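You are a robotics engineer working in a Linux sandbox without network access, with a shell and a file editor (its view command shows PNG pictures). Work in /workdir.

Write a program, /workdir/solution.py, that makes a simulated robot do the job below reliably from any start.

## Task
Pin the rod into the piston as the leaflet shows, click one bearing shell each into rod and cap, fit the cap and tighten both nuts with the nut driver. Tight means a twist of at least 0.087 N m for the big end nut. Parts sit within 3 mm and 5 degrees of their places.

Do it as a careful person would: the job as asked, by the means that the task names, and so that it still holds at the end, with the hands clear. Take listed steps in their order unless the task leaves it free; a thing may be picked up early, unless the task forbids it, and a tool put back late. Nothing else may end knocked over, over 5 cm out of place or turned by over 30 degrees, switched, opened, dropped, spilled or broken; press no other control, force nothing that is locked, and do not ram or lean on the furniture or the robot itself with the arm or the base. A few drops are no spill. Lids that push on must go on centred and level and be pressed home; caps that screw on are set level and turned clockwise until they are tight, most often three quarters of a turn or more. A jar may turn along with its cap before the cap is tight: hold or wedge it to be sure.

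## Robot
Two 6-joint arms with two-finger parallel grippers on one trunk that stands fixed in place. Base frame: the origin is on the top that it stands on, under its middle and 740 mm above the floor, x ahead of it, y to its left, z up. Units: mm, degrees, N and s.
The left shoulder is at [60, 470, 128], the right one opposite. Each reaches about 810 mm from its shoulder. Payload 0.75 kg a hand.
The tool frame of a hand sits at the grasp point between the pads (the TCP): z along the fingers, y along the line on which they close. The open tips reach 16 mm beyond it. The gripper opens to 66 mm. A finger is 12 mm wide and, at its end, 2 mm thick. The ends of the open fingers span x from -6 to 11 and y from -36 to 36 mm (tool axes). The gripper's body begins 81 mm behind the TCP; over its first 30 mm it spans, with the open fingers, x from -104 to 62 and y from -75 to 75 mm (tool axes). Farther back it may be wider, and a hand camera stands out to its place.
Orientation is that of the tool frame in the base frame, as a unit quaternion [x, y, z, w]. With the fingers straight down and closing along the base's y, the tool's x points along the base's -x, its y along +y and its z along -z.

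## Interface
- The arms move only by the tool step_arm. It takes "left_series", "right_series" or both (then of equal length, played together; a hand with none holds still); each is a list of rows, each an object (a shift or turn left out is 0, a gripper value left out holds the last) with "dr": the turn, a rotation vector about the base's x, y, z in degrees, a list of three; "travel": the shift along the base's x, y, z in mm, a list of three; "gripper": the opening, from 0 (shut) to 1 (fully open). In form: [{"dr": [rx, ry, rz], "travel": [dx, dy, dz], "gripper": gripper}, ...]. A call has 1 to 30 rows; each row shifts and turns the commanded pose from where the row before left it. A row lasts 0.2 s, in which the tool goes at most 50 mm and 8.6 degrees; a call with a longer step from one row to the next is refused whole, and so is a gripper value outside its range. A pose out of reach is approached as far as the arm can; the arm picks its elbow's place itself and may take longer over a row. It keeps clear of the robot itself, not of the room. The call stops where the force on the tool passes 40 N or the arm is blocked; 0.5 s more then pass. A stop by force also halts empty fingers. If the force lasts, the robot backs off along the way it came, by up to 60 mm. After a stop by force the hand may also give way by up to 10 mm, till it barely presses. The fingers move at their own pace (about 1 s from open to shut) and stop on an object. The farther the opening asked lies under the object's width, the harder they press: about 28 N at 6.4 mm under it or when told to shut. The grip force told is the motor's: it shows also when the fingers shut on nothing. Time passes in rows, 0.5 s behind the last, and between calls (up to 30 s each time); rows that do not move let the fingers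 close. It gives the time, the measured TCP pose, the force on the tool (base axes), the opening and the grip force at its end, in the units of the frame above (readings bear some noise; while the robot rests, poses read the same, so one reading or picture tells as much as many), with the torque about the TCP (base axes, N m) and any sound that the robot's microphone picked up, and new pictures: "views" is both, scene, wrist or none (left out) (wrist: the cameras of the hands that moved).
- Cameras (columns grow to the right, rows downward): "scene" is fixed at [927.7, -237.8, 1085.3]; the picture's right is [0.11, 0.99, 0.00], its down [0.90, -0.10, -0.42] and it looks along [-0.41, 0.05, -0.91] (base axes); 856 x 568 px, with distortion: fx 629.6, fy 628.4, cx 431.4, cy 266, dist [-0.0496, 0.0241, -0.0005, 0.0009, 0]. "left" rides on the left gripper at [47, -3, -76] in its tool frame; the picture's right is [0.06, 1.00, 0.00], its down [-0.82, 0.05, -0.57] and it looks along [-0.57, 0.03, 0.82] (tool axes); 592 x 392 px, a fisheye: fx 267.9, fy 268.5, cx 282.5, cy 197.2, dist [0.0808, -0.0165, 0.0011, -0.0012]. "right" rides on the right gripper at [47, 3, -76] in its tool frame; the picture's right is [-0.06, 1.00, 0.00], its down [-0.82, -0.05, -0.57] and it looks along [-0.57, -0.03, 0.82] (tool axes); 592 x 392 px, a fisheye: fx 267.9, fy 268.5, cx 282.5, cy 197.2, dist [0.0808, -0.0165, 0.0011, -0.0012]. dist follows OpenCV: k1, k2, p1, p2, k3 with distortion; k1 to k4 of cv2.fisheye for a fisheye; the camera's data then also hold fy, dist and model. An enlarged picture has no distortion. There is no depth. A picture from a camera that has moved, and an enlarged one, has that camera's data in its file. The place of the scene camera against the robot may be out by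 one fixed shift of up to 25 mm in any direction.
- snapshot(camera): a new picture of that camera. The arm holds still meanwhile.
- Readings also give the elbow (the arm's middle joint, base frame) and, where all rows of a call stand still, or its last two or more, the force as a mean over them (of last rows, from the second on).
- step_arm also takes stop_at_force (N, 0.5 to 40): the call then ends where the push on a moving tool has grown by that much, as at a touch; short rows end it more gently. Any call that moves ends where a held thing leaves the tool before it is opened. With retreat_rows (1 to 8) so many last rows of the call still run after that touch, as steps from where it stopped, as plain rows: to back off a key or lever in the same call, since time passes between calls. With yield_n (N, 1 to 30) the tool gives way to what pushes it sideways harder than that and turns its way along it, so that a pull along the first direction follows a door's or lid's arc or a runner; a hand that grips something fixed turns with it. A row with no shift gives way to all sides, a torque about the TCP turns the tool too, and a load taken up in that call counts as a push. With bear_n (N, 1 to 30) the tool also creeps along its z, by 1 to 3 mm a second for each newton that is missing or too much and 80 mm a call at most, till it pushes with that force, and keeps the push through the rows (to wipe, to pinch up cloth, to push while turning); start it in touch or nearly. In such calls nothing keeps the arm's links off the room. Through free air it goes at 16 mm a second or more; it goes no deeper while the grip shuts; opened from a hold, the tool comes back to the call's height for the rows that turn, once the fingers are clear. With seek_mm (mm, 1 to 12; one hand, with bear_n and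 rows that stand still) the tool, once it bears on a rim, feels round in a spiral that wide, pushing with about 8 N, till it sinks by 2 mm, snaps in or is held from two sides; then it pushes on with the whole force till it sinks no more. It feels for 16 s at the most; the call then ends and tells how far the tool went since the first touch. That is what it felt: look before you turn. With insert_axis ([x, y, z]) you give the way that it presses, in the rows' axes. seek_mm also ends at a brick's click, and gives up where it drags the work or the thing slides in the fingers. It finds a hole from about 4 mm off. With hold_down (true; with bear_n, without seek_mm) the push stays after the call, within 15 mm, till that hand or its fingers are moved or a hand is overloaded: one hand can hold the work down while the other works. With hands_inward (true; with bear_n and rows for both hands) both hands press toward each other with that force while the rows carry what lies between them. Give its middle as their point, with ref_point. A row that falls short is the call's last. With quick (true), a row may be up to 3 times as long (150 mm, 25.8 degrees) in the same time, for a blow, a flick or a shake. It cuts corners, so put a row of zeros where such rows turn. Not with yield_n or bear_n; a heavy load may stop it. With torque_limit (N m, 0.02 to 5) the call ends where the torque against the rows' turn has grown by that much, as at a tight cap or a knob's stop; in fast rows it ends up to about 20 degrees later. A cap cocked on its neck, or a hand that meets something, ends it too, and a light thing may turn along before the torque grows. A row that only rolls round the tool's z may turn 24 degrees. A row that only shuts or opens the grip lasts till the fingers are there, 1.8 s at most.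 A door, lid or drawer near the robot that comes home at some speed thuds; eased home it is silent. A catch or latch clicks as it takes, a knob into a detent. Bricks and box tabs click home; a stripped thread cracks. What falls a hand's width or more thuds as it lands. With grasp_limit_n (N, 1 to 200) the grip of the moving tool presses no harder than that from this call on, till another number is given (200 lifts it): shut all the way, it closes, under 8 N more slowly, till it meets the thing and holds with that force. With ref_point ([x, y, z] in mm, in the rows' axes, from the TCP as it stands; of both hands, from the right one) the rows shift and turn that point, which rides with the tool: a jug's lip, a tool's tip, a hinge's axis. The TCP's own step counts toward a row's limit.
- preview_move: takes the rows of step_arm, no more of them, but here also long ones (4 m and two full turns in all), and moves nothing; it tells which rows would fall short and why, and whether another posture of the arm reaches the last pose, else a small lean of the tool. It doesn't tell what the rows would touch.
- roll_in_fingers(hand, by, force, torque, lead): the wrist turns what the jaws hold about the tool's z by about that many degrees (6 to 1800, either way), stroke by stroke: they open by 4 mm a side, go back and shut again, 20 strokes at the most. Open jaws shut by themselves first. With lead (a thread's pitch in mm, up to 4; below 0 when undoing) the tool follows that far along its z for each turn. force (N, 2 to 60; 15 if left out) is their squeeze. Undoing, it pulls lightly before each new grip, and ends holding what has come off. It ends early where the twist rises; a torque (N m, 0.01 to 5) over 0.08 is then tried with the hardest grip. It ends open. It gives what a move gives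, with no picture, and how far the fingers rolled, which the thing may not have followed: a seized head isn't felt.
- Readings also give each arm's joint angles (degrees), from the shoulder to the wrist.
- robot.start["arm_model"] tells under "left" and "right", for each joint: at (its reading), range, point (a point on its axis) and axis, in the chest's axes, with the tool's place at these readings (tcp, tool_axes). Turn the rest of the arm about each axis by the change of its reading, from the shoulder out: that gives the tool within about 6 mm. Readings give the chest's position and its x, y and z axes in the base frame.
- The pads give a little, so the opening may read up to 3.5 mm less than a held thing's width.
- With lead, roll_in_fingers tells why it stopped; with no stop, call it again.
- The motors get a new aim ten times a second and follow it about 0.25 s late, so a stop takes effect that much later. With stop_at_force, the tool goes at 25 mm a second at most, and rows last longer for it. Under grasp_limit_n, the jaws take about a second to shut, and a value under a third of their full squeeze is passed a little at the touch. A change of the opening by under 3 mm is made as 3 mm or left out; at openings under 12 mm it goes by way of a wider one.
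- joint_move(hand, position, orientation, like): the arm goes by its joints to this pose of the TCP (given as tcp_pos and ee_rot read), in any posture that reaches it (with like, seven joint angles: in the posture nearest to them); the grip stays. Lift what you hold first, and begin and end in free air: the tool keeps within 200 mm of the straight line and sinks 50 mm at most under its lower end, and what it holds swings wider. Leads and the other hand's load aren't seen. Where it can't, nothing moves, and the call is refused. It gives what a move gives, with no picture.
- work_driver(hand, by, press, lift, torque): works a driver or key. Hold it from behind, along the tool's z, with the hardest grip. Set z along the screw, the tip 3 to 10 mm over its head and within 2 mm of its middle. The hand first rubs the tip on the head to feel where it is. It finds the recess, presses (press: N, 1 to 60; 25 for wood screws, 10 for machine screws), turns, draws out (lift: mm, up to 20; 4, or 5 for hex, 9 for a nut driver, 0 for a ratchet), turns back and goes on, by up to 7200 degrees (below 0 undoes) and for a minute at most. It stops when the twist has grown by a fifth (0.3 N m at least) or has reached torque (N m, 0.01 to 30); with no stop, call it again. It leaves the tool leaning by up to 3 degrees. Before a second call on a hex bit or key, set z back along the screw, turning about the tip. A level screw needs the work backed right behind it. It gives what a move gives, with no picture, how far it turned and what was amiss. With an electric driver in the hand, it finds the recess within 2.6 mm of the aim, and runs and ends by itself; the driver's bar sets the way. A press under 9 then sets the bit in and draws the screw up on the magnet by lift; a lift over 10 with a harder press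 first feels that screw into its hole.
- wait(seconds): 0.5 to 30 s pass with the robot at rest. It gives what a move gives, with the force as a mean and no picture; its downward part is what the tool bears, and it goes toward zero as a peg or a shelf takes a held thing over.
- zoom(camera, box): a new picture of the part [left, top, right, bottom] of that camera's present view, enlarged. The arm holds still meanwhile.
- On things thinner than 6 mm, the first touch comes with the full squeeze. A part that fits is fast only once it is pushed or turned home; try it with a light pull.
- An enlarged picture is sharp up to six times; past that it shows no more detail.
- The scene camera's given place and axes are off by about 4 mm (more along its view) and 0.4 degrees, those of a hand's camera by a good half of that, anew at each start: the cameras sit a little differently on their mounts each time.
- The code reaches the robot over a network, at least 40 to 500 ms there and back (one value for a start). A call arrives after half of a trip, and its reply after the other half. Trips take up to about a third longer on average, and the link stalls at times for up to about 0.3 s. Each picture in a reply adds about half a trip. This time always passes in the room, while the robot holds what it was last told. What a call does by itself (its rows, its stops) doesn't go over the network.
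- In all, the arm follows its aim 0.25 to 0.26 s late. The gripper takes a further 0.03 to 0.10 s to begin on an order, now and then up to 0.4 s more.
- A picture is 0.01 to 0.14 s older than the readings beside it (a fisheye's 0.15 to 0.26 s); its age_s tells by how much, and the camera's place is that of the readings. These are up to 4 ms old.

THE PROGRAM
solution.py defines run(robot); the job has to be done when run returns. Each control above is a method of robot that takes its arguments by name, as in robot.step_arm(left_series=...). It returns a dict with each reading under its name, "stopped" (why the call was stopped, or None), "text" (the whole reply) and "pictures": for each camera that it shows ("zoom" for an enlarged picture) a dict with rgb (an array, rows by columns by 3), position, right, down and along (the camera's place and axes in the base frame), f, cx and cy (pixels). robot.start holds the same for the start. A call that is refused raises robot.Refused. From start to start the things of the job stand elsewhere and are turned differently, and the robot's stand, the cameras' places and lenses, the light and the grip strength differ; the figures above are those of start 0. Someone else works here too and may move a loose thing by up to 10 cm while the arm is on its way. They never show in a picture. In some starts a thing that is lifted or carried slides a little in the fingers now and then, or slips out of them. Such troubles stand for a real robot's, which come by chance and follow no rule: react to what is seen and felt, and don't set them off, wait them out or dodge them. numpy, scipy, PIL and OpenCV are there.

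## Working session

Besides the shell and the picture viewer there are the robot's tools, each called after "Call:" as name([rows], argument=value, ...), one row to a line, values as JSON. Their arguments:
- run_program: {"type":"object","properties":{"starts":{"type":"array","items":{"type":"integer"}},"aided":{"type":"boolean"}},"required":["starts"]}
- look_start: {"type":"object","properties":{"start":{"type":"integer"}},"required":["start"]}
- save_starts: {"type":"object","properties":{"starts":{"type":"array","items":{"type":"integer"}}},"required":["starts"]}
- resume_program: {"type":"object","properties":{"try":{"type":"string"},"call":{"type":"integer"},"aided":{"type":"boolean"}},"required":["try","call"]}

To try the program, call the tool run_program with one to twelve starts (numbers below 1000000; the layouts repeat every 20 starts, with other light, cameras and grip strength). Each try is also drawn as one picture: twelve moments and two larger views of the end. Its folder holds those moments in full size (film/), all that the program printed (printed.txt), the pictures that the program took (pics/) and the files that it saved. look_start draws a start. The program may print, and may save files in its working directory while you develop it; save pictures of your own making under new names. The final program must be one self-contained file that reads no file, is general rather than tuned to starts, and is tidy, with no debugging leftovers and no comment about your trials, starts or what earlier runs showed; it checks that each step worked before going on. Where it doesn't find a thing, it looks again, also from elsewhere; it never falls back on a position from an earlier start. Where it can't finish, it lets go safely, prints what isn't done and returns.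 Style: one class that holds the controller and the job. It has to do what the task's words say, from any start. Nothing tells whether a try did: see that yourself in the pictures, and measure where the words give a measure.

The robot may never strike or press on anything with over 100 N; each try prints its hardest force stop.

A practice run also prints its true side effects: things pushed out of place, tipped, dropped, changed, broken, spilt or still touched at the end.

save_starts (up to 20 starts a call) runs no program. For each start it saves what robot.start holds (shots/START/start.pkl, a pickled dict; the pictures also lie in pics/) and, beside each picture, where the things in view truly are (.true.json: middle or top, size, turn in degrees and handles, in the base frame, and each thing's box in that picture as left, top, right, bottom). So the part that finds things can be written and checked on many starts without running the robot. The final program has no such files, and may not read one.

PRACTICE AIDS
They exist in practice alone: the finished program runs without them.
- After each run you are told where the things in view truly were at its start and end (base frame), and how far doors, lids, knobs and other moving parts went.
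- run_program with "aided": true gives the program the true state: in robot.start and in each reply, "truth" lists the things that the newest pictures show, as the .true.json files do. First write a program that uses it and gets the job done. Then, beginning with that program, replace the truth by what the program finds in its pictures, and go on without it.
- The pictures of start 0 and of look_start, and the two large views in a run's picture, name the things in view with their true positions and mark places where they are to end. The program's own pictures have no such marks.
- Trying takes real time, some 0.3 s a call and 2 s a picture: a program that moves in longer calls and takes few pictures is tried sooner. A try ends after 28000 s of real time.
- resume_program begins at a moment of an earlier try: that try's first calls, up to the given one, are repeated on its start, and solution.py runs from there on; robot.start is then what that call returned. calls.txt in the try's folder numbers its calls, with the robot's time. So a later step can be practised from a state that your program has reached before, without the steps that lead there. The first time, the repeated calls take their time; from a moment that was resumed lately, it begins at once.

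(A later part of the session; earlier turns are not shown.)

```bash
cd /workdir; wc -l src/*.py; cat src/f_steps.py
```

```text
   294 src/a_geometry.py
   215 src/b_models.py
   254 src/c_fit.py
   224 src/d_arm.py
   857 src/e_job.py
   479 src/f_steps.py
   473 src/g_leaflet.py
  2796 total

    # ------------------------------------------------------------ taking and handing on

    def grip_costs(self, side, name, grip, places, way):
        """How awkward each grip is with the thing at each of the places, and shifted along its way from there."""
        poses = (np.array(places)[:, None] @ grip.poses).reshape(-1, 4, 4)
        cost = np.tile(grip.costs, len(places))
        for T, gap, want, weight in ((poses, grip.gap, 3, 1), (backed(poses, 40), grip.gap, 7, 0.6),
                                     *((pose(shift) @ poses, grip.width, 5, 0.6) for shift in way)):
            near = cost < 60
            cost[near] += weight * self.strain(side, T[near], round(gap), [name], want)
            cost[~near] += 20
        return cost.reshape(len(places), -1)

    def grasp(self, side, name, grip, T, sink=0):
        """Comes up to a thing, looks at it and shuts the fingers on it, once they have sunk so far onto the ground.

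        T is the tool's pose in the thing's frame.
        """
        self.travel(side, backed(self.where(name) @ T, 40), gap=grip.gap)
        if not self.holder(name):
            self.orient(side)
        if not (self.look([side], [name]) or self.look([side, "scene"], [name])):
            self.expect(name, self.on_ground(name) and self.look_tilted([side, "scene"], name))
            raise Unfinished(f"the {name} lies tilted")
        self.arms[side].grip = grip
        self.move(side, backed(self.where(name) @ T, 16))
        self.look([side], [name])
        goal = self.where(name) @ T
        if grip.gap - grip.width < 10:
            self.settle(side, backed(goal, 11), goal[:3, 2], 0.8)
            self.move(side, backed(goal, 6))
        reached = self.settle(side, goal, goal[:3, 2], 0.8) < 3
        if sink:
            self.move(side, pose(-sink * Z) @ goal, 0 * Z)
        if not reached or not max(grip.width - 4.3, 0.45 * grip.width) < self.fingers(side, 0) < grip.width + 2:
            self.arms[side].snags.append(self.posture(side, goal))
            self.unsettle(name, spread(1.5, 2))
            raise Unfinished(f"the fingers missed the {name}")
        pads = pose(PAD - grip.depth * Z)
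        slip = twist_of(inv(goal @ pads) @ self.things[side].pose @ pads) * [1, 0, 1, 0.5, 1, 0]
        held = inv(T @ pads @ pose(*slip.reshape(2, 3)) @ inv(pads))
        self.put(name, held, between_pads(held), side)
        self.reweigh(side)

    def expect(self, name, seen):
        """Breaks a step off if a thing was not seen where it should be."""
        if not seen:
            self.miss_thing(name, "is not where it should be")

    def reweigh(self, side):
        """Notes that the arm will sag differently now that it has taken or left a thing."""
        arm = self.arms[side]
        arm.friction_doubt = arm.friction_doubt + FRICTION_DOUBT

    def loosened(self, name):
        """Notes that a held thing may have shifted between the pads."""
        self.unsettle(name, between_pads(self.things[name].pose))

    def let_go(self, name, doubt, place=None, parent=None):
        """Lets go of a thing, which stays where it is or settles at a place on its new parent."""
        side = self.holder(name)
        if place is None:
            place = inv(self.where(parent)) @ self.where(name)
        self.put(name, place, doubt, parent)
        self.draw_back(side)

    def draw_back(self, side):
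        """Opens the fingers and backs away along them."""
        self.bear(side)
        self.fingers(side, self.arms[side].grip.gap)
        self.arms[side].grip = None
        self.reweigh(side)
        self.move(side, backed(self.things[side].pose, 35))

    def tool_for(self, name, T):
        """The pose of the tool that brings a held thing to this pose."""
        return T @ inv(self.where(name)) @ self.things[self.holder(name)].pose

    def hand_over(self, name, aim):
        """Passes a thing in the air to the other hand, which takes it by a grip that suits the aim."""
        giver, dice, lean = self.holder(name), np.random.default_rng(0), self.handling[name].lean
        taker, grip, held = aim.side, aim.grip, inv(self.things[name].pose)
        costs = aim.costs + clash(self.arms[giver].grip, held[None], grip, grip.poses)[0]
        first, tilt, second = dice.uniform(0, (360, lean, 360), (20000, 3)).T
        places = spin(2, first) @ spin(1, tilt) @ spin(2, second)
        places[:, :3, 3] = dice.uniform((300, -200, 140), (580, 200, 480), (len(places), 3))
        places = self.arms[giver].base @ places
        places = places[joint_room(self.posture(giver, places @ held)) > 5]
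        room = clearance(places, self.body(name), self.surroundings(giver, [taker]), 40)
        own, choices = short_of(room, 40, 6) + places[:, 2, 3] / 100 + short_of(places[:, 0, 3], -130, 40), []
        for k in np.argsort(costs)[:30]:
            if choices and costs[k] + 4 > min(choice[0] for choice in choices):
                break
            giving, taking = places @ held, places @ grip.poses[k]
            ends = [(giver, giving), (taker, taking), (taker, backed(taking, 40))]
            postures = np.array([self.posture(side, T) for side, T in ends])
            cost = short_of(joint_room(postures), 25, 10).sum(0) + self.effort(giver, giving, self.arms[giver].posture)
            cost += self.effort(taker, taking, aim.postures[k]) / 2 + own
            good = np.argsort(cost)[:150]
            cost = costs[k] + cost[good] + sum(self.strain(side, T[good], 66, [name], 20) for side, T in ends)
            choices += [(c + self.crowding(taker, *postures[:, n]), k, places[n])
                        for c, n in sorted(zip(cost, good))[:10]]
        _, k, place = min(choices, key=lambda choice: choice[0])
        self.travel(giver, place @ held, margin=25)
        self.bear(giver)
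        self.grasp(taker, name, grip, grip.poses[k])
        self.draw_back(giver)
        self.park(giver)
        self.expect(name, self.look([taker], [name]) or self.look([taker, "scene"], [name]))

    def crowding(self, side, others, *postures):
        """How near an arm in these postures comes to the other arm in its posture, the two hands apart."""
        arm, boxes = self.arms[side], self.arm_boxes(OTHER[side], others)
        room = np.minimum(arm_clearance(side, np.array(postures) + arm.offsets, arm.base, obstacles(boxes), 40),
                          clearance(self.true_pose(side, np.array(postures)), hand_body(66), obstacles(boxes[:2]), 40))
        return short_of(room, 40, 10).sum()

    def free_spots(self, name, rest):
        """Poses in which a held thing could be put down on the board, and how awkward each is."""
        side, dice = self.holder(name), np.random.default_rng(0)
        held = only(self.arms[side].grip, inv(self.things[name].pose)[None], [0.0])
        spots = spin(2, dice.uniform(0, 360, 40000)) @ rest
        spots[:, :3, 3] += dice.uniform((-130, -300, BOARD_TOP), (70, 300, BOARD_TOP), (len(spots), 3))
        spots = spots[joint_room(self.posture(side, spots @ held.poses[0])) > 6]
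        body = bundled(box_points(self.models[name].boxes, 18), 0.0)
        cost = short_of(clearance(spots, body, self.surroundings(side, (OTHER[side], "ground")), 20), 20, 4)
        spots, cost = spots[cost < 8][:1500], cost[cost < 8][:1500]
        cost += self.grip_costs(side, name, held, spots, [25 * Z])[:, 0]
        cost += self.effort(side, spots @ held.poses[0], self.arms[side].posture)
        good = np.argsort(cost)[:500]
        return spots[good], cost[good]

    def put_down(self, name, spot, rest):
        """Lowers a held thing onto the board and lets go of it."""
        side = self.holder(name)
        self.travel(side, self.tool_for(name, pose(25 * Z) @ spot))
        if name not in self.lost:
            self.look([side], [name])
        for height in (7, -1):
            self.advance(name, pose(height * Z) @ spot, -Z)
        place = flattened(self.where(name) @ inv(rest)) @ pose(BOARD_TOP * Z) @ rest
        self.let_go(name, in_world(spread((1, 1, 0.3), (0.3, 0.3, 2)), spot), place)

    def lay_aside(self, name):
        """Puts a held thing on a free spot of the board, turned as it is."""
        rest = pose(turn=turn_of(self.where(name)))
        rest[2, 3] = -apply(rest, box_points(self.models[name].boxes, 999))[:, 2].min()
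        spots = self.free_spots(name, rest)[0]
        self.check(len(spots), f"there is no place to lay the {name} down")
        self.put_down(name, spots[0], rest)

    def stand(self, name, rest, aims):
        """Puts a held thing on the board where it is easy to take again by the grip of one of the aims."""
        spots, cost = self.free_spots(name, rest)
        retaking = []
        for aim in aims:
            costs = aim.costs + grounded(aim.grip, rest)
            few = np.argsort(costs)[:8]
            grip = only(aim.grip, aim.grip.poses[few], aim.costs[few])
            retaking.append(self.grip_costs(aim.side, name, grip, spots, [25 * Z]) + (aim.side != self.holder(name))
                            + self.effort(aim.side, spots[:, None] @ grip.poses, aim.postures[few]))
        cost += np.concatenate(retaking, 1).min(1)
        self.check(len(cost) and cost.min() < 90, f"there is no place to stand the {name}")
        self.put_down(name, spots[cost.argmin()], rest)

    def lift(self, name, way):
        """Lifts a thing that the fingers have just taken by these shifts, and sees how they hold it."""
        side = self.holder(name)
        start = self.things[side].pose
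        self.move(side, pose(5 * unit(way[0])) @ start, 0 * Z)
        for shift in way:
            self.glide(side, pose(shift) @ start, 14)
        self.loosened(name)
        self.expect(name, self.look([side], [name]) or self.look([side, "scene"], [name]))

    def pull_free(self, name):
        """Lifts a held part gently off what it is in or on; one that is caught there is left there."""
        side, sticks = self.holder(name), 0
        for _ in range(13):
            if clearance(self.where(name)[None], self.body(name), self.surroundings(side, [OTHER[side]]), 8) >= 8:
                return
            step = 5 + 3 * sticks
            sticks = sticks + 1 if self.advance(name, pose(step * Z) @ self.where(name), Z) > 0.75 * step else 0
            if sticks == 2:
                self.let_go(name, spread(1, 1))
                return self.lost.add(name)

    def effort(self, side, poses, postures):
        """How far an arm has to go from poses to postures, as a cost; a wrist that must swing round counts the most."""
        moves = self.posture(side, poses.reshape(-1, 4, 4)).reshape(*poses.shape[:-2], 6) - postures
        return np.linalg.norm(moves * LEVERS, axis=-1) / 500 + short_of(150, np.abs(moves).max(-1), 30)

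    def endings(self, name, kinds, places, before):
        """Aims: for each hand and kind of grip, the least cost of bringing a thing to one of the places, and how."""
        out = []
        for side, grip in kinds:
            costs = self.grip_costs(side, name, grip, places, before)
            best = costs.argmin(0)
            out.append(Record(side=side, grip=grip, costs=costs.min(0), best=best,
                              postures=self.posture(side, np.array(places)[best] @ grip.poses)))
        return out

    def regrips(self, name, side, grip, aims):
        """The ways from a hand's grip to the grips of the aims, by a rest on the board or from hand to hand."""
        rests = self.handling[name].rests
        for rest in rests:
            retaking = min((aim.costs + grounded(aim.grip, rest)).min() for aim in aims)
            yield Record(costs=grounded(grip, rest) + retaking + 12, go=functools.partial(self.stand, name, rest, aims))
        for aim in aims:
            few = np.argsort(aim.costs)[:40]
            few = few[aim.costs[few] < LIMIT]
            if not rests and aim.side != side and len(few):
                yield Record(costs=(aim.costs[few] + clash(grip, grip.poses, aim.grip, aim.grip.poses[few])).min(1) + 7,
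                             go=functools.partial(self.hand_over, name, aim))

    def relayed(self, name, aims):
        """Aims that are one change of grip away from the given ones."""
        out = []
        for side, grip in itertools.product(SIDES, self.handling[name].relays):
            ways = [way.costs for way in self.regrips(name, side, grip, aims)]
            if ways:
                out.append(Record(side=side, grip=grip, costs=grip.costs + np.min(ways, 0),
                                  postures=np.tile(PARKING[side], (len(grip.poses), 1))))
        return out

    def choose(self, name, lift, places, before):
        """The easiest way to get a thing to one of the places: which hand takes it how, and what comes next.

        The shifts of lift lead it off its place, those of before off the new one.
        """
        how, holder, here = self.handling[name], self.holder(name), self.where(name)
        aims = self.endings(name, itertools.product(SIDES, how.finals), places, before)
        if holder:
            relays = [(holder, only(self.arms[holder].grip, inv(self.things[name].pose)[None], np.zeros(1)))]
            direct = self.endings(name, relays * relays[0][1].final, places, before)
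        else:
            relays, direct = itertools.product(SIDES, how.relays), aims

        def taking(side, grip):
            return np.zeros(1) if holder else self.grip_costs(side, name, grip, [here], lift)[0]

        plans = [Record(side=aim.side, grip=aim.grip, go=None, best=aim.best,
                        costs=aim.costs + taking(aim.side, aim.grip)
                        + self.effort(aim.side, here @ aim.grip.poses, aim.postures)) for aim in direct]
        starts = []
        for side, grip in relays:
            costs = taking(side, grip)
            few = np.argsort(costs)[:40]
            few = few[costs[few] < LIMIT]
            starts += [(side, only(grip, grip.poses[few], costs[few]))] * bool(len(few))
        for depth, enough in enumerate((7, 22)):
            if starts and not any(plan.costs.min() < enough for plan in plans):
                aims = self.relayed(name, aims) if depth else aims
                plans += [Record(side=side, grip=grip, go=way.go, costs=grip.costs + way.costs)
                          for side, grip in starts for way in self.regrips(name, side, grip, aims) if aims]
        plan = min(plans, key=lambda plan: plan.costs.min(), default=None)
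        return plan if plan and plan.costs.min() < LIMIT else None

    def fetch(self, name, lift, places, before):
        """Gets a thing into a hand that can bring it to one of the places; returns the hand and the place's number."""
        for _ in range(7):
            self.locate(name)
            if self.on_ground(name):
                lift = [25 * Z]
            plan = self.choose(name, lift, places, before)
            if self.eases(name, plan, places, before):
                continue
            self.check(plan, f"no hand can bring the {name} to its place")
            k = plan.costs.argmin()
            self.park(OTHER[plan.side])
            if not self.holder(name):
                self.grasp(plan.side, name, plan.grip, plan.grip.poses[k])
                self.lift(name, lift)
            if plan.go is None:
                return plan.side, plan.best[k]
            plan.go()
        raise Unfinished(f"the {name} does not come to lie right in a hand")

    def eases(self, name, plan, places, before):
        """Moves a part for which there is no good plan, if that can be done with more ease; tells whether so."""
        limit = plan.costs.min() - 12 if plan else LIMIT
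        if self.holder(name):
            if not plan:
                self.lay_aside(name)
            return not plan
        if name in NUTS:
            return self.on_ground(name) and limit > 14 and self.shift_nut(name, places, before, limit)
        return (not plan or self.on_ground(name) and limit > 20) and self.take_askew(name, limit - 8 * bool(plan))

    def on_ground(self, name):
        """Whether a part lies on the bare board or table."""
        corners = self.corners(name)
        return not self.holder(name) and not self.at_home(name) and corners[:, 2].min() < ground_at(corners.mean(0)) + 6

    def sift(self, side, name, gap, angles, poses_for, costs_of):
        """Improves random rows of angles for a grip in a tight place; returns the least cost, the hand and that row."""
        dice = np.random.default_rng(0)
        room = joint_room(self.posture(side, poses_for(angles)), JOINT_ENDS)
        angles = angles[np.argsort(room < 0, kind="stable")[:2500]]
        for jitter in (6, 3, 1.5, 0):
            poses = poses_for(angles)
            cost = costs_of(angles) + sum(self.strain(side, T, gap, [name], 3, 400, JOINT_ENDS)
                                          for T in (pose(2 * Z) @ poses, backed(poses, 40)))
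            angles = np.repeat(angles[np.argsort(cost)[:20]], 40, 0) + dice.normal(0, jitter, (800, 4)) * [1, 1, 1, 0]
        return cost.min(), side, angles[:1]

    def shift_nut(self, name, places, before, limit):
        """Moves a nut from a tight place to an open one, if a slanted grip costs under the limit; tells whether so."""
        dice, here, middle, gap = np.random.default_rng(0), self.where(name), self.corners(name).mean(0), 17
        place = np.r_[middle[:2], ground_at(middle)]
        angles = np.c_[dice.uniform((0, 0, -28), (360, 62, 28), (40000, 3)), dice.choice((0, 180), 40000)]
        cost, side, angles = min(self.sift(side, name, gap, angles, functools.partial(slanted_poses, place, gap),
                                           lambda rows: short_of(15, np.abs(rows[:, 2]), 5)) for side in SIDES)
        if cost < limit:
            self.park(OTHER[side])
            grip = Record(width=11.5, gap=gap, depth=1.5, final=False)
            self.grasp(side, name, grip, inv(here) @ slanted_poses(place, gap, angles)[0], sink=2.5)
            self.lost.add(name)
            self.glide(side, backed(self.things[side].pose, 30), 8, 0 * Z)
            aims = self.endings(name, itertools.product(SIDES, self.handling[name].finals), places, before)
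            self.stand(name, pose(-place) @ here, aims + self.relayed(name, aims))
        return cost < limit

    def skewed_grip(self, side, name, grip):
        """The best grip of a kind that is turned off its usual poses: its cost, the hand, its poses open and shut."""
        dice, here, gap = np.random.default_rng(0), self.where(name), min(grip.gap + 12, 66)
        own = obstacles([(here, self.models[name].boxes)])

        def poses_for(angles):
            return skewed_poses(here @ grip.poses[angles[:, 3].astype(int)], grip.depth, angles)

        def costs_of(angles):
            poses = poses_for(angles)
            return (np.square(angles[:, :3] / (12, 45, 6)).sum(1)
                    + short_of(clearance(poses, hand_body(gap), own, 3), 3, 0.8)
                    + self.strain(side, pose(25 * Z) @ poses, round(grip.width), [name], 3, 400, JOINT_ENDS))

        angles = np.c_[dice.normal(0, (20, 50, 6), (40000, 3)), dice.integers(len(grip.poses), size=40000)]
        cost, side, angles = self.sift(side, name, gap, angles, poses_for, costs_of)
        grip, shut = Record(**dict(vars(grip), gap=gap, final=False)), inv(here) @ poses_for(angles * [0, 1, 0, 1])[0]
        return Record(cost=cost + grip.costs.min(), side=side, grip=grip, shut=shut,
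                      open=inv(here) @ poses_for(angles)[0])

    def take_askew(self, name, limit):
        """Takes a part with the fingers askew, so that it turns square as they shut, if that costs under the limit."""
        kinds = [grip for grip in self.handling[name].relays if grip.width > 5]
        best = min((self.skewed_grip(side, name, grip) for side in SIDES for grip in kinds),
                   key=lambda choice: choice.cost)
        if best.cost < limit:
            self.park(OTHER[best.side])
            self.grasp(best.side, name, best.grip, best.open)
            self.put(name, inv(best.shut), between_pads(inv(best.shut), 2.5), best.side)
            self.lift(name, [25 * Z])
        return best.cost < limit

    def locate(self, name):
        """Finds a part that is not where it was, or whose place is known only roughly."""
        if name not in self.lost:
            return
        if self.holder(name) and not self.find_in_hand(name):
            self.lay_aside(name)
        found = (self.holder(name) or name in self.things and not self.on_ground(name) and self.look_under(name)
                 or any(self.inspect(name, place) or name not in NUTS and k < 5 and self.inspect_leaning(name, place)
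                        for k, place in enumerate(apart(self.likely_places(name), 8))))
        if not found:
            raise Missing(f"the {name} is not to be found")
        self.lost.discard(name)

    def look_under(self, name):
        """Looks for a part where it was last, a little higher, and in what it may have sunk into from there."""
        corners = self.corners(name)
        lasts = self.where(name) @ (WITHIN_SIXTH if name == "driver" else spin(2, [0]))
        drops = np.arange(-10, min(corners[:, 2].min(), 65), 5)
        corners = np.r_[corners + 18 * Z, corners - (drops[-1] + 10) * Z]
        side = self.look_over(corners.mean(0), 110)
        views = [self.view(camera, corners) for camera in (side, "scene") if camera]
        return self.rediscover(views, name, [pose(-drop * Z) @ T for drop in drops for T in lasts],
                               functools.partial(in_world, spread((1.5, 1.5, 2.5), 3)), least=0.68)

    def look_tilted(self, cameras, name):
        """Looks whether a part on the ground lies tilted about where it was thought to lie."""
        corners = self.corners(name)
        middle = pose(corners.mean(0))
        views = [self.view(camera, np.r_[corners - 6, corners + 6]) for camera in cameras]
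        poses = [middle @ pose(turn=(x, y, 0)) @ inv(middle) @ self.where(name)
                 for x in (-14, 0, 14) for y in (-14, 0, 14)]
        return self.rediscover(views, name, poses, functools.partial(in_world, spread(2.5, 6)))

    def inspect(self, name, place):
        """Looks from close by for a part that lies near a place."""
        distance, reach, size = (80, 16, 30) if name in NUTS else (140, 85, 125)
        place = np.r_[place[:2], ground_at(place)]
        box = place + box_points(np.array([(-size, size, -size, size, 0, size / 2)]), 999)
        cameras = filter(None, (self.look_over(place + 5 * Z, distance), "scene"))
        return any(self.search(self.view(camera, box), name, place, reach) for camera in cameras)

    def inspect_leaning(self, name, place):
        """Looks for a part that leans on something near a place: first from above, then for its depth from a hand."""
        for side in SIDES:
            self.park(side)
        place, last = np.r_[place[:2], ground_at(place)], self.where(name)
        box = place + box_points(np.array([(-130, 130, -130, 130, 0, 120)]), 999)
        guesses = self.guess_poses(self.view("scene", box), name, place)
        if not guesses:
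            return False
        ray = unit(self.where("scene camera")[:3, 3] - place)
        self.put(name, pose(15 * ray) @ guesses[0], spread(1, 1))
        corners = np.r_[self.corners(name) - 35 * ray, self.corners(name) + 35 * ray]
        side = self.look_over(corners.mean(0), 150)
        views = [self.view(camera, corners) for camera in (side, "scene") if camera]
        self.put(name, last, spread(1, 1))
        poses = [pose(shift * ray) @ T for T in guesses for shift in range(-24, 61, 12)]
        doubt = functools.partial(in_world, spread(4.5, 5))
        return bool(side) and self.rediscover(views, name, poses, doubt, least=0.68)

    def likely_places(self, name):
        """Where a part may lie: under where it was, where the scene camera shows something, then all over the table."""
        if name in self.things:
            yield self.corners(name).mean(0)
        for side in SIDES:
            self.park(side)
        view, others = self.view("scene"), [other for other in PARTS if other != name and other in self.things]
        if name in NUTS:
            yield from self.nut_spots(view, set(others) & set(NUTS))[:3]
        else:
            known = [*map(self.corners, others), *self.backdrop.parts]
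            spots = changed_spots(view.picture, self.backdrop.picture, self.where("scene camera"), known)
            yield from [place for _, place in spots[:4]]
        for y, x in itertools.product((-85, 85, -255, 255, -425, 425), (-40, 120, -200)):
            if name in NUTS:
                side = self.look_over(np.array([x, y, BOARD_TOP + 5]), 190)
                yield from self.nut_spots(self.view(side), set(others) & set(NUTS))[:2] if side else ()
            else:
                yield np.array([x, y, 0])

    def sits(self, name, places, shift, turn):
        """Whether a part that no hand holds lies so near one of these places."""
        self.locate(name)
        return not self.holder(name) and self.near(name, places, shift, turn)

    def attach(self, name, parent):
        """Notes that a part which has been found by itself sits on another."""
        if self.things[name].parent != parent:
            self.put(name, inv(self.where(parent)) @ self.where(name), spread(0.5, 1), parent)

    def bring(self, name, T, way, points, tolerance=0.5):
        """Settles a held thing at a pose, so that these points of it lie true across the way."""
        points = apply(self.things[name].pose, points)
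        self.settle(self.holder(name), self.tool_for(name, T), way, tolerance, points, lengthwise=0.28)

    def advance(self, name, T, way, force=0):
        """Moves a held thing straight on to a pose; returns how far it stayed behind along the way."""
        self.move(self.holder(name), self.tool_for(name, T), force * way)
        return (T - self.where(name))[:3, 3] @ way

    def feed(self, name, places, way, forces):
        """Moves a held thing on through these poses, pushing harder where it sticks; tells whether it came through."""
        forces = list(forces)
        for T in places:
            while self.advance(name, T, way, forces[0]) > 1.9:
                del forces[0]
                if not forces:
                    return False
        return True

    def handier(self, costs, poses):
        """The hand and the pose that cost least, given the costs of the poses for each hand; parks the other hand."""
        side = min(SIDES, key=lambda side: costs[side].min() + 2 * (norm(self.arms[side].posture - PARKING[side]) < 5))
        self.park(OTHER[side])
        return side, poses[costs[side].argmin()]

    def point_at(self, name, point, tilts):
        """Brings the handier arm's shut fingertips over a point of a thing; returns the arm and its pose on that."""
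        poses = pokes(apply(self.where(name), point), -Z, tilts, range(0, 360, 15)).poses
        side, T = self.handier({side: self.strain(side, pose(4 * Z) @ poses, 0, want=4)
                                + self.strain(side, pose(25 * Z) @ poses, 0, want=12) for side in SIDES}, poses)
        self.travel(side, pose(25 * Z) @ T, gap=0)
        return side, inv(self.where(name)) @ T
```

```bash
cd /workdir; cat src/g_leaflet.py
```

```text
    # ------------------------------------------------------------ the steps of the leaflet

    def turn_piston(self):
        """Turns the piston round in its fixture, so that the open end of its bore faces the robot."""
        seat, way = HALVES[1], [20 * Z, 56 * Z - 54 * X]
        if self.sits("piston", seat, 2.5, 4):
            return
        side, _ = self.fetch("piston", way, [seat], way)
        self.travel(side, self.tool_for("piston", pose(way[1]) @ seat))
        self.look([side], ["piston"])
        self.glide(side, self.tool_for("piston", pose(24 * Z) @ seat))
        for _ in range(5):
            self.look([side, "scene"], ["piston"])
            self.bring("piston", pose(16.5 * Z) @ seat, -Z, [(0, 20, 15), (0, -20, 15)], 0.5)
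            if all(self.advance("piston", pose(height * Z) @ seat, -Z) < 2.5 for height in (11, 5, -1)):
                break
            self.advance("piston", pose(22 * Z) @ seat, Z)
            self.loosened("piston")
        else:
            raise Unfinished("the piston does not go into its fixture")
        self.let_go("piston", spread((0.6, 0.6, 0.4), (0.4, 0.4, 2)), seat)
        self.expect("piston", self.look([side, "scene"], ["piston"]))
        self.check(self.sits("piston", seat, 2.5, 4), "the piston does not sit in its fixture")

    def rod_seat(self):
        """Where the rod belongs: its small end at the piston's bore and its big end between the fixture's posts."""
        bore = apply(self.where("piston"), PIN_HEIGHT * Z)
        up = unit((PIN_HEIGHT + ROD_LENGTH) * Z - bore)
        across = unit(np.cross(up, 2 * X - self.where("piston")[:3, 0]))
        return frame(bore + ROD_LENGTH * up, np.cross(across, up), across, up)

    def rod_offset(self):
        """How far the rod's small end lies from the middle of the piston's bore, in the piston's axes."""
        return apply(inv(self.where("piston")) @ self.where("rod"), -ROD_LENGTH * Z) - PIN_HEIGHT * Z

    def set_rod(self):
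        """Stands the rod in the piston, its small end between the bosses."""
        small_end = [(0, 8, -133), (0, -8, -133)]
        if self.sits("rod", self.rod_seat() @ HALVES, 3, 3) and norm(self.rod_offset()[1:]) < 1.8:
            return
        side, k = self.fetch("rod", [42 * Z], self.rod_seat() @ HALVES, [42 * Z])

        def above(height):
            return pose(height * Z) @ self.rod_seat() @ HALVES[k]

        self.travel(side, self.tool_for("rod", above(44)))
        for _ in range(5):
            self.look([side, "scene"], ["rod", "piston"])
            self.bring("rod", above(35), -Z, small_end)
            if all(self.advance("rod", above(height), -Z) < 2.5 for height in (27, 19, 12, 5)):
                break
            self.advance("rod", above(40), Z)
            self.loosened("rod")
        else:
            raise Unfinished("the rod does not go into the piston")
        for attempt in range(5):
            self.look([side], ["rod", "piston"])
            self.bring("rod", above(2), -Z, small_end, 0.4)
            self.advance("rod", above(-1.5), -Z)
            self.bear(side)
            self.look([side], ["rod", "piston"])
            if abs(self.rod_offset()[1]) < 0.6 or attempt == 4:
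                break
            self.advance("rod", above(5), Z)
        self.let_go("rod", spread(0.5, 0.4))
        self.expect("rod", self.look([side, "scene"], ["rod", "piston"]))
        self.check(norm(self.rod_offset()[1:]) < 1.8, "the rod's small end is off the piston's bore")

    def insert_pin(self):
        """Slides the pin through the near boss and the rod."""
        rolls, before = pose(PIN_HEIGHT * Z) @ spin(0, range(0, 360, 5)), [-46 * X, 10 * Z - 52 * X]
        self.locate("pin")
        shift = self.offset("pin", self.where("piston") @ rolls[0])[0]
        if not self.holder("pin") and norm(shift[1:]) < 2.5 and shift[0] < 48:
            return self.put("pin", pose(shift[0] * X) @ rolls[0], spread((2, 0.1, 0.1), 0.1), "piston")
        side, k = self.fetch("pin", [25 * Z], self.where("piston") @ pose(15 * X) @ rolls, before)

        def out_by(distance):
            return self.where("piston") @ pose(distance * X) @ rolls[k]

        self.travel(side, self.tool_for("pin", pose(before[1]) @ out_by(15)))
        for _ in range(6):
            self.look([side, "scene"], ["pin", "piston", "rod"])
            self.move(side, self.tool_for("pin", out_by(62)))
            self.look([side], ["pin", "piston"])
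            self.bring("pin", out_by(58.5), X, [-28 * X])
            if self.feed("pin", [out_by(d) for d in (56, 53.5, 50)], X, (0, 1, 3)):
                if self.feed("pin", [out_by(d) for d in (45, 41, 37, 33, 27, 21, 15)], X, (0, 2, 4, 6, 8)):
                    break
            self.glide(side, self.tool_for("pin", out_by(64)), 6)
            self.loosened("pin")
            self.jolt(0.5, 0.1)
        else:
            raise Unfinished("the pin does not go into its bore")
        out = self.offset("pin", out_by(0))[0, 0]
        self.let_go("pin", spread((3, 0.1, 0.1), 0.1), pose(out * X) @ rolls[k], "piston")

    def push_pin(self):
        """Pushes the pin home with the shut fingertips."""
        tips = pokes((27, 0, PIN_HEIGHT - 1), -X, range(34, 56, 4), range(160, 201, 10))
        side, T = self.handier({side: self.grip_costs(side, "piston", tips, [self.where("piston")], [-24 * X])[0]
                                for side in SIDES}, tips.poses)
        self.travel(side, self.where("piston") @ pose((self.things["pin"].pose[0, 3] + 10) * X) @ T, gap=0)
        for attempt in range(5):
            seen = self.look([side], ["pin", "piston"])
            out = self.things["pin"].pose[0, 3]
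            if attempt and seen and out < 1.4:
                return
            self.settle(side, self.where("piston") @ pose((max(out, 0) + 2) * X) @ T, X, 0.8)
            out = self.shove(side, self.where("piston") @ T, X, 3, 11)
            self.bear(side)
            self.move(side, self.where("piston") @ pose((out + 13) * X) @ T)
            self.put("pin", pose((out + 0.7, 0, PIN_HEIGHT)), spread((2, 0.1, 0.1), 0.1), "piston")
            self.unsettle("piston", spread((0.5, 0.5, 0.05), (0.1, 0.1, 1)))
            self.jolt(0.5, 0.1)
        raise Unfinished("the pin does not go home")

    def rattle_rod(self, kept):
        """Notes that the pinned rod, and the cap on it, may have shifted in their play; kept is what is still known."""
        self.rattle("rod", pose(SPLIT_FACE * Z), spread((0.9, 0.9, 0.15), (0.4, 0.4, 0.8)), kept)
        if self.things["cap"].parent == "rod":
            self.rattle("cap", pose(0.2 * Z) @ spin(0, 180), spread((0.25, 0.25, 0.3), (0.4, 0.2, 0.3)), kept)

    def fit_shell(self, name, host):
        """Clicks a bearing shell into the rod or the cap."""
        if host == "rod":
            self.rattle_rod(0.3)

        def lies_in(shift, turn):
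            return self.sits(name, self.where(host) @ HALVES, shift, turn)

        if not lies_in(2.5, 7):
            self.lay_shell(name, host)
            self.check(lies_in(2.5, 7), f"the {name} lies askew in the {host}")
        self.attach(name, host)
        self.press_shell(name, host)
        self.check(lies_in(2.5, 5) if self.clicked else lies_in(0.5, 2), f"the {name} does not click into the {host}")
        self.rattle(name, np.eye(4), spread(0.15, 0.3), 0.3)
        self.clicked = False

    def lay_shell(self, name, host):
        side, k = self.fetch(name, [25 * Z], self.where(host) @ pose(9 * Z) @ HALVES, [33 * Z])

        def above(height):
            return self.where(host) @ pose(height * Z) @ HALVES[k]

        self.travel(side, self.tool_for(name, above(42)))
        self.look([side, "scene"], [name, host])
        self.glide(side, self.tool_for(name, above(22)))
        self.expect(name, self.look([side], [name, host]) or self.look([side, "scene"], [name]))
        self.bring(name, above(14), -Z, [(0, 20, -10), (0, -20, -10)])
        self.advance(name, above(9), -Z)
        self.clicked = False
        self.let_go(name, spread((1, 0.2, 0.5), (4, 1, 1)), pose(0.6 * Z) @ HALVES[k], host)
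        self.expect(name, self.look([side, "scene"], [name, host]))

    def press_shell(self, name, host):
        """Presses a shell down into its bore, harder and harder, till it clicks."""
        side, T = self.point_at(host, (0, 0, -SHELL_BORE), range(15, 61, 5))
        self.look([side], [host])
        self.settle(side, pose(3 * Z) @ self.where(host) @ T, -Z, 0.8)
        for force in (0, 8, 14, 19, 24, 29):
            if self.move(side, pose(-1 * Z) @ self.where(host) @ T, -force * Z)["stopped"] or self.clicked:
                break
        self.bear(side)
        self.move(side, pose(20 * Z) @ self.where(host) @ T)
        self.rattle(name, np.eye(4), spread((0.8, 0.3, 0.5), (1.5, 0.7, 0.7)), 0)
        self.unsettle(host, spread((0.5, 0.5, 0.1), 0.3))
        self.jolt(0.5, 0.1)
        self.expect(name, self.look([side, "scene"], [name, host]))

    def fit_cap(self):
        """Turns the cap over and lowers it over the studs."""
        seats, holes = spin(0, 180) @ HALVES, [(0, STUD_Y, 0), (0, -STUD_Y, 0)]
        if self.sits("cap", self.where("rod") @ seats, 2, 2):
            return self.attach("cap", "rod")
        side, k = self.fetch("cap", [38 * Z], self.where("rod") @ pose(5 * Z) @ seats, [35 * Z])

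        def above(height):
            return self.where("rod") @ pose(height * Z) @ seats[k]

        def height():
            return apply(inv(self.where("rod")) @ self.where("cap"), holes)[:, 2].max()

        self.travel(side, self.tool_for("cap", above(STUD_TOP + 18)))
        for _ in range(6):
            self.rattle_rod(0.7)
            self.look([side, "scene"], ["cap", "rod"])
            self.move(side, self.tool_for("cap", above(STUD_TOP + 8)))
            self.look([side], ["cap", "rod"])
            self.bring("cap", above(STUD_TOP + 2), -Z, holes, 0.45)
            self.advance("cap", above(STUD_TOP - 5), -Z)
            self.loosened("cap")
            if self.look([side, "scene"], ["cap", "rod"]) and height() < STUD_TOP - 2.5:
                break
            self.advance("cap", above(STUD_TOP + 8), Z)
            self.loosened("cap")
        else:
            raise Unfinished("the cap does not go over the studs")
        self.feed("cap", [above(height) for height in (20, 14, 8, 1)], -Z, (0, 2, 4))
        self.let_go("cap", spread((0.3, 0.3, 2), (1, 0.5, 0.5)), seats[k], "rod")
        self.expect("cap", self.look([side, "scene"], ["cap", "rod"]))
        self.check(height() < 2.5, "the cap does not sit on the rod")

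    def stud(self, end, height=0):
        """The frame on the rod's stud towards y (end 1) or away from it (-1), so far above the split face."""
        T = self.where("rod")
        return T @ spin(2, 180 * (T[0, 0] < 0)) @ pose((0, end * STUD_Y, height))

    def height(self, name):
        """How far above the rod's split face a thing is."""
        return self.offset(name, self.where("rod"))[0, 2]

    def on_stud(self, name, end, height, doubt):
        """Notes that a thing stands upright on a stud, turned as it is."""
        yaw = flattened(inv(self.stud(end)) @ self.where(name))[:3, :3]
        self.put(name, inv(self.where("rod")) @ self.stud(end, height) @ frame(0 * Z, *yaw.T), doubt, "rod")

    def look_at_stud(self, cameras, end, names, kept=0.7, turned=()):
        """Looks at the named things on or over a stud."""
        self.rattle_rod(kept)
        box = box_points(np.array([(-20, 20, -22, 22, -5, 125 if "driver" in names else 46)]), 999)
        box = apply(self.stud(end) @ pose(-8 * end * Y), box)
        return self.look(cameras, [*names, "cap"], box, ("board", "rod"), turned)

    def left_on_stud(self, name, end):
        """Looks whether a nut that has left the fingers sits on the stud."""
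        last, side = self.where(name), self.look_over(self.stud(end, STUD_TOP)[:3, 3], 70)
        self.on_stud(name, end, STUD_TOP - 1, spread((0.2, 0.2, 0.6), 0.5))
        seen = self.look_at_stud([side, "scene"] if side else ["scene"], end, [name], 0, [name])
        if not seen:
            self.put(name, last, spread(1, 1))
        return seen

    def start_nut(self, name, end):
        """Sets a nut on a stud and gives it its first part of a turn with the fingers."""
        if name not in self.things or not self.holder(name):
            if name in self.things and self.height(name) > 0 and self.left_on_stud(name, end):
                return self.lost.discard(name)
            self.lost.add(name)
        side, _ = self.fetch(name, [20 * Z], self.stud(end, STUD_TOP) @ spin(2, range(0, 60, 10)), [15 * Z])
        _, T, angle = self.widest_arc([side], self.stud(end, STUD_TOP), [inv(self.things[name].pose)], 18, ["rod"])
        yaw = flattened(T @ self.things[name].pose)[:3, :3]

        def above(height):
            return self.stud(end, STUD_TOP + height) @ frame(0 * Z, *yaw.T) @ spin(2, -0.15 * angle)

        self.travel(side, self.tool_for(name, above(14)))
        self.expect(name, self.look_at_stud([side], end, [name]) or self.look_at_stud([side, "scene"], end, [name]))
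        for _ in range(6):
            self.move(side, self.tool_for(name, above(6)))
            self.expect(name, self.look_at_stud([side, "scene"], end, [name]))
            self.bring(name, above(2.5), -Z, [(0, 0, 0)], 0.45)
            self.advance(name, above(-2), -Z)
            self.loosened(name)
            seen = self.look_at_stud([side, "scene"], end, [name])
            shift = self.offset(name, above(0))[0]
            if seen and shift[2] < -0.3 and norm(shift[:2]) < 1.5:
                break
        else:
            raise Unfinished(f"the {name} does not take to its stud")
        T = inv(self.stud(end)) @ self.tool_for(name, above(-1.5))
        self.play(side, self.commands(side, self.orbit(side, self.stud(end), T, 0.8 * angle, 4.5)))
        self.on_stud(name, end, STUD_TOP - 1.2, spread((0.1, 0.1, 0.4), 0.2))
        self.draw_back(side)
        self.expect(name, self.look_at_stud([side, "scene"], end, [name], 0.3, [name]))

    def fetch_driver(self, places):
        """Takes the driver out of its holder or off a nut."""
        self.locate("driver")
        on_nut = self.where("driver")[2, 3] > SPLIT_FACE
        return self.fetch("driver", [(18 if on_nut else 38) * Z], places, [15 * Z])

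    def square_driver(self):
        """Notes that the held driver lies square between the pads, if their gap shows that they have its flats."""
        driver = self.things["driver"]
        on_flats = self.arms[driver.parent].gap < 28.3
        if on_flats:
            across = inv(driver.pose)[:3, 1]
            driver.pose = driver.pose @ spin(2, (np.degrees(np.arctan2(-across[0], across[1])) + 30) % 60 - 30)
        return on_flats

    def seat_driver(self, name, end):
        """Stands the driver on a nut."""
        sockets = spin(2, 30) @ SIXTHS

        def above(height):
            return self.where(name) @ pose((NUT_HEIGHT + height) * Z) @ sockets[k]

        def lines_up(names, kept):
            turned = [other for other in names if other != "driver" or not self.square_driver()]
            self.look_at_stud([side, "scene"], end, names, kept, turned)
            self.square_driver()
            return abs(self.offset("driver", above(0))[1, 2]) < 12

        def sinks(depth):
            self.advance("driver", above(-depth), -Z)
            self.loosened("driver")
            seen = self.look_at_stud([side, "scene"], end, ["driver"])
            return seen and self.offset("driver", above(-depth))[0, 2] < 2.6

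        for _ in range(8):
            side, k = self.fetch_driver(self.where(name) @ sockets)
            self.square_driver()
            if not self.near("driver", above(5), 12, 12):
                self.travel(side, self.tool_for("driver", above(13)))
                if not lines_up(["driver"], 0.3):
                    continue
            self.move(side, self.tool_for("driver", above(5)))
            self.unsettle(name, spread((0.05, 0.05, 0.2), 0))
            if lines_up([name, "driver"], 0.7):
                self.bring("driver", above(1.8), -Z, [(0, 0, 0)], 0.35)
                if sinks(4.5) and sinks(SOCKET_DEPTH + 1):
                    break
            self.move(side, pose((10 - self.offset("driver", above(0))[0, 2]) * Z) @ self.things[side].pose)
        else:
            raise Unfinished(f"the driver does not go onto the {name}")
        mouth = self.height(name) + NUT_HEIGHT - SOCKET_DEPTH
        self.on_stud("driver", end, mouth, spread((0.15, 0.15, 0.4), (0.3, 0.3, 3)))
        self.draw_back(side)

    def tighten(self, name, end):
        """Turns the driver on a nut, stroke by stroke, till the nut sits and the handle slips in the fingers.

        The squeeze of the fingers sets the twist at which it slips.
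        """
        if "driver" in self.lost or self.holder("driver") or norm(self.offset("driver", self.stud(end))[0, :2]) > 5:
            self.seat_driver(name, end)
        tools = hand_poses((0, 0, 57), range(50, 71, 5), 0, 0, 9)
        side, T, arc = self.widest_arc(SIDES, self.stud(end, CAP_BOSS + 4), tools, 44, ["driver"])
        self.park(OTHER[side])

        def centre():
            return self.stud(end, self.height("driver"))

        def turn(angle, count):
            """Makes so many strokes; returns by how much the driver stayed behind them, up to a sixth of a turn."""
            for _ in range(count):
                self.expect("driver", self.stroke(side, centre(), T, angle, TWIST_GRIP, 44) > 24)
                self.things["driver"].pose = self.things["driver"].pose @ screwed(angle)
            expected = self.where("driver")
            self.on_stud("driver", end, self.height("driver"), spread((0.15, 0.15, 0.15 + 0.05 * count), 0.3))
            self.jolt(0.6, 0.1)
            self.expect("driver", self.look_at_stud([side, "scene"], end, ["driver"], 0.5, ["driver"]))
            in_socket = self.things["driver"].pose @ pose((SOCKET_DEPTH - NUT_HEIGHT) * Z, 30 * Z)
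            self.put(name, in_socket, spread(0.3, 0.2), "rod")
            return (self.offset("driver", expected)[1, 2] + 10) % 60 - 10

        self.travel(side, backed(centre() @ T, 35), gap=44)
        self.arms[side].grip = self.handling["driver"].finals[0]
        turn(0, 0)
        self.glide(side, centre() @ T)
        stalls = 0
        for _ in range(30):
            left = (self.height("driver") + SOCKET_DEPTH - NUT_HEIGHT - CAP_BOSS) / PITCH * 360
            if left > arc + 90 and not stalls:
                stalls = int(turn(arc, int(np.clip((left - 90) / arc, 1, 4))) > 20)
            else:
                stalls = stalls + 1 if turn(min(arc, 40), 1) > min(arc, 40) / 2 else 0
            if stalls == 2:
                break
        self.draw_back(side)
        self.check(stalls == 2 and left < 500, f"the {name} does not get tight")

    def stow_driver(self):
        """Puts the driver back into its holder."""
        seats = pose(HOMES["driver"]) @ spin(2, range(0, 360, 15))
        if self.sits("driver", seats, 3, 12):
            return
        side, k = self.fetch_driver(pose(5 * Z) @ seats)

        def above(height):
            return pose(height * Z) @ seats[k]

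        self.travel(side, self.tool_for("driver", above(HOLDER_DEPTH + 14)))
        for _ in range(5):
            self.look([side, "scene"], ["driver"])
            self.move(side, self.tool_for("driver", above(HOLDER_DEPTH + 6)))
            self.look([side], ["driver"])
            self.bring("driver", above(HOLDER_DEPTH + 2), -Z, [(0, 0, 0)])
            if all(self.advance("driver", above(height), -Z) < 2.6 for height in (25, 17, 9, 1)):
                break
            self.glide(side, self.tool_for("driver", above(HOLDER_DEPTH + 8)))
            self.loosened("driver")
        else:
            raise Unfinished("the driver does not go into its holder")
        self.let_go("driver", HOME_DOUBTS["driver"], seats[k])
        self.expect("driver", self.look([side, "scene"], ["driver"]))

    # ------------------------------------------------------------ the whole job

    def prepare(self):
        """Finds the board, the leaflet and the nuts, and learns how the arms and their cameras are off."""
        view = self.view("scene")
        self.find_board(view)
        self.find_leaflet(view)
        self.spot_nuts(view)
        for side in SIDES:
            self.find_mount(side, self.robot.start["pictures"][side])
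            self.park(side)
        for side in SIDES:
            self.calibrate(side)
        self.backdrop = Record(picture=self.view("scene").picture, parts=[self.corners(name) for name in HOMES])

    def steps(self):
        """What has to be done, in the leaflet's order."""
        yield "finding the parts", self.prepare
        yield "turning the piston's open side to the robot", self.turn_piston
        yield "setting the rod into the piston", self.set_rod
        yield "putting the pin in", self.insert_pin
        yield "pushing the pin home", self.push_pin
        yield "clicking a shell into the rod", functools.partial(self.fit_shell, "shell 2", "rod")
        yield "clicking a shell into the cap", functools.partial(self.fit_shell, "shell 1", "cap")
        yield "fitting the cap", self.fit_cap
        nuts = sorted(NUTS, key=lambda name: -self.where(name)[1, 3] if name in self.things else 0)
        for step, text in ((self.start_nut, "starting"), (self.tighten, "tightening")):
            for name, end in zip(nuts, (1, -1)):
                yield f"{text} the {name}", functools.partial(step, name, end)
        yield "putting the driver back", self.stow_driver

    def recover(self):
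        """Frees the hands after a mishap, and sees whether the board or the leaflet has moved."""
        for side, arm in self.arms.items():
            self.command(side, self.holding(side, arm.posture).clip(*(JOINT_ENDS + [0.1, -0.1]).T))
            if arm.grip and not self.load(side):
                self.draw_back(side)
        for name in filter(None, map(self.load, SIDES)):
            self.pull_free(name)
        if "leaflet" in self.things:
            for side in SIDES:
                if not self.load(side):
                    self.park(side)
            self.follow_board()
            self.find_leaflet(self.view("scene"))

    def withdraw(self):
        """Puts down what the hands still hold, and takes them clear."""
        for side in SIDES:
            if self.load(side):
                self.lay_aside(self.load(side))
            self.park(side)

    def attempt(self, step, tries):
        """Does a step, and again after a mishap; returns what went wrong in the end, or None."""
        trouble = None
        for _ in range(tries):
            try:
                if trouble:
                    self.recover()
                return step()
            except (Unfinished, self.robot.Refused) as error:
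                hopeless = isinstance(error, Missing) and str(error) == trouble
                trouble = str(error) or "a call was refused"
                print(f"Trouble: {trouble}.")
                if hopeless:
                    break
        return trouble

    def run(self):
        steps = self.steps()
        for text, step in steps:
            if self.attempt(step, 8):
                print("Not done:", ", ".join([text] + [text for text, _ in steps]) + ".")
                break
        else:
            print("The rod is pinned into the piston, both shells and the cap are in, and both nuts are tight.")
        if self.attempt(self.withdraw, 4):
            print("The hands could not be taken clear.")


def run(robot):
    PistonJob(robot).run()
```

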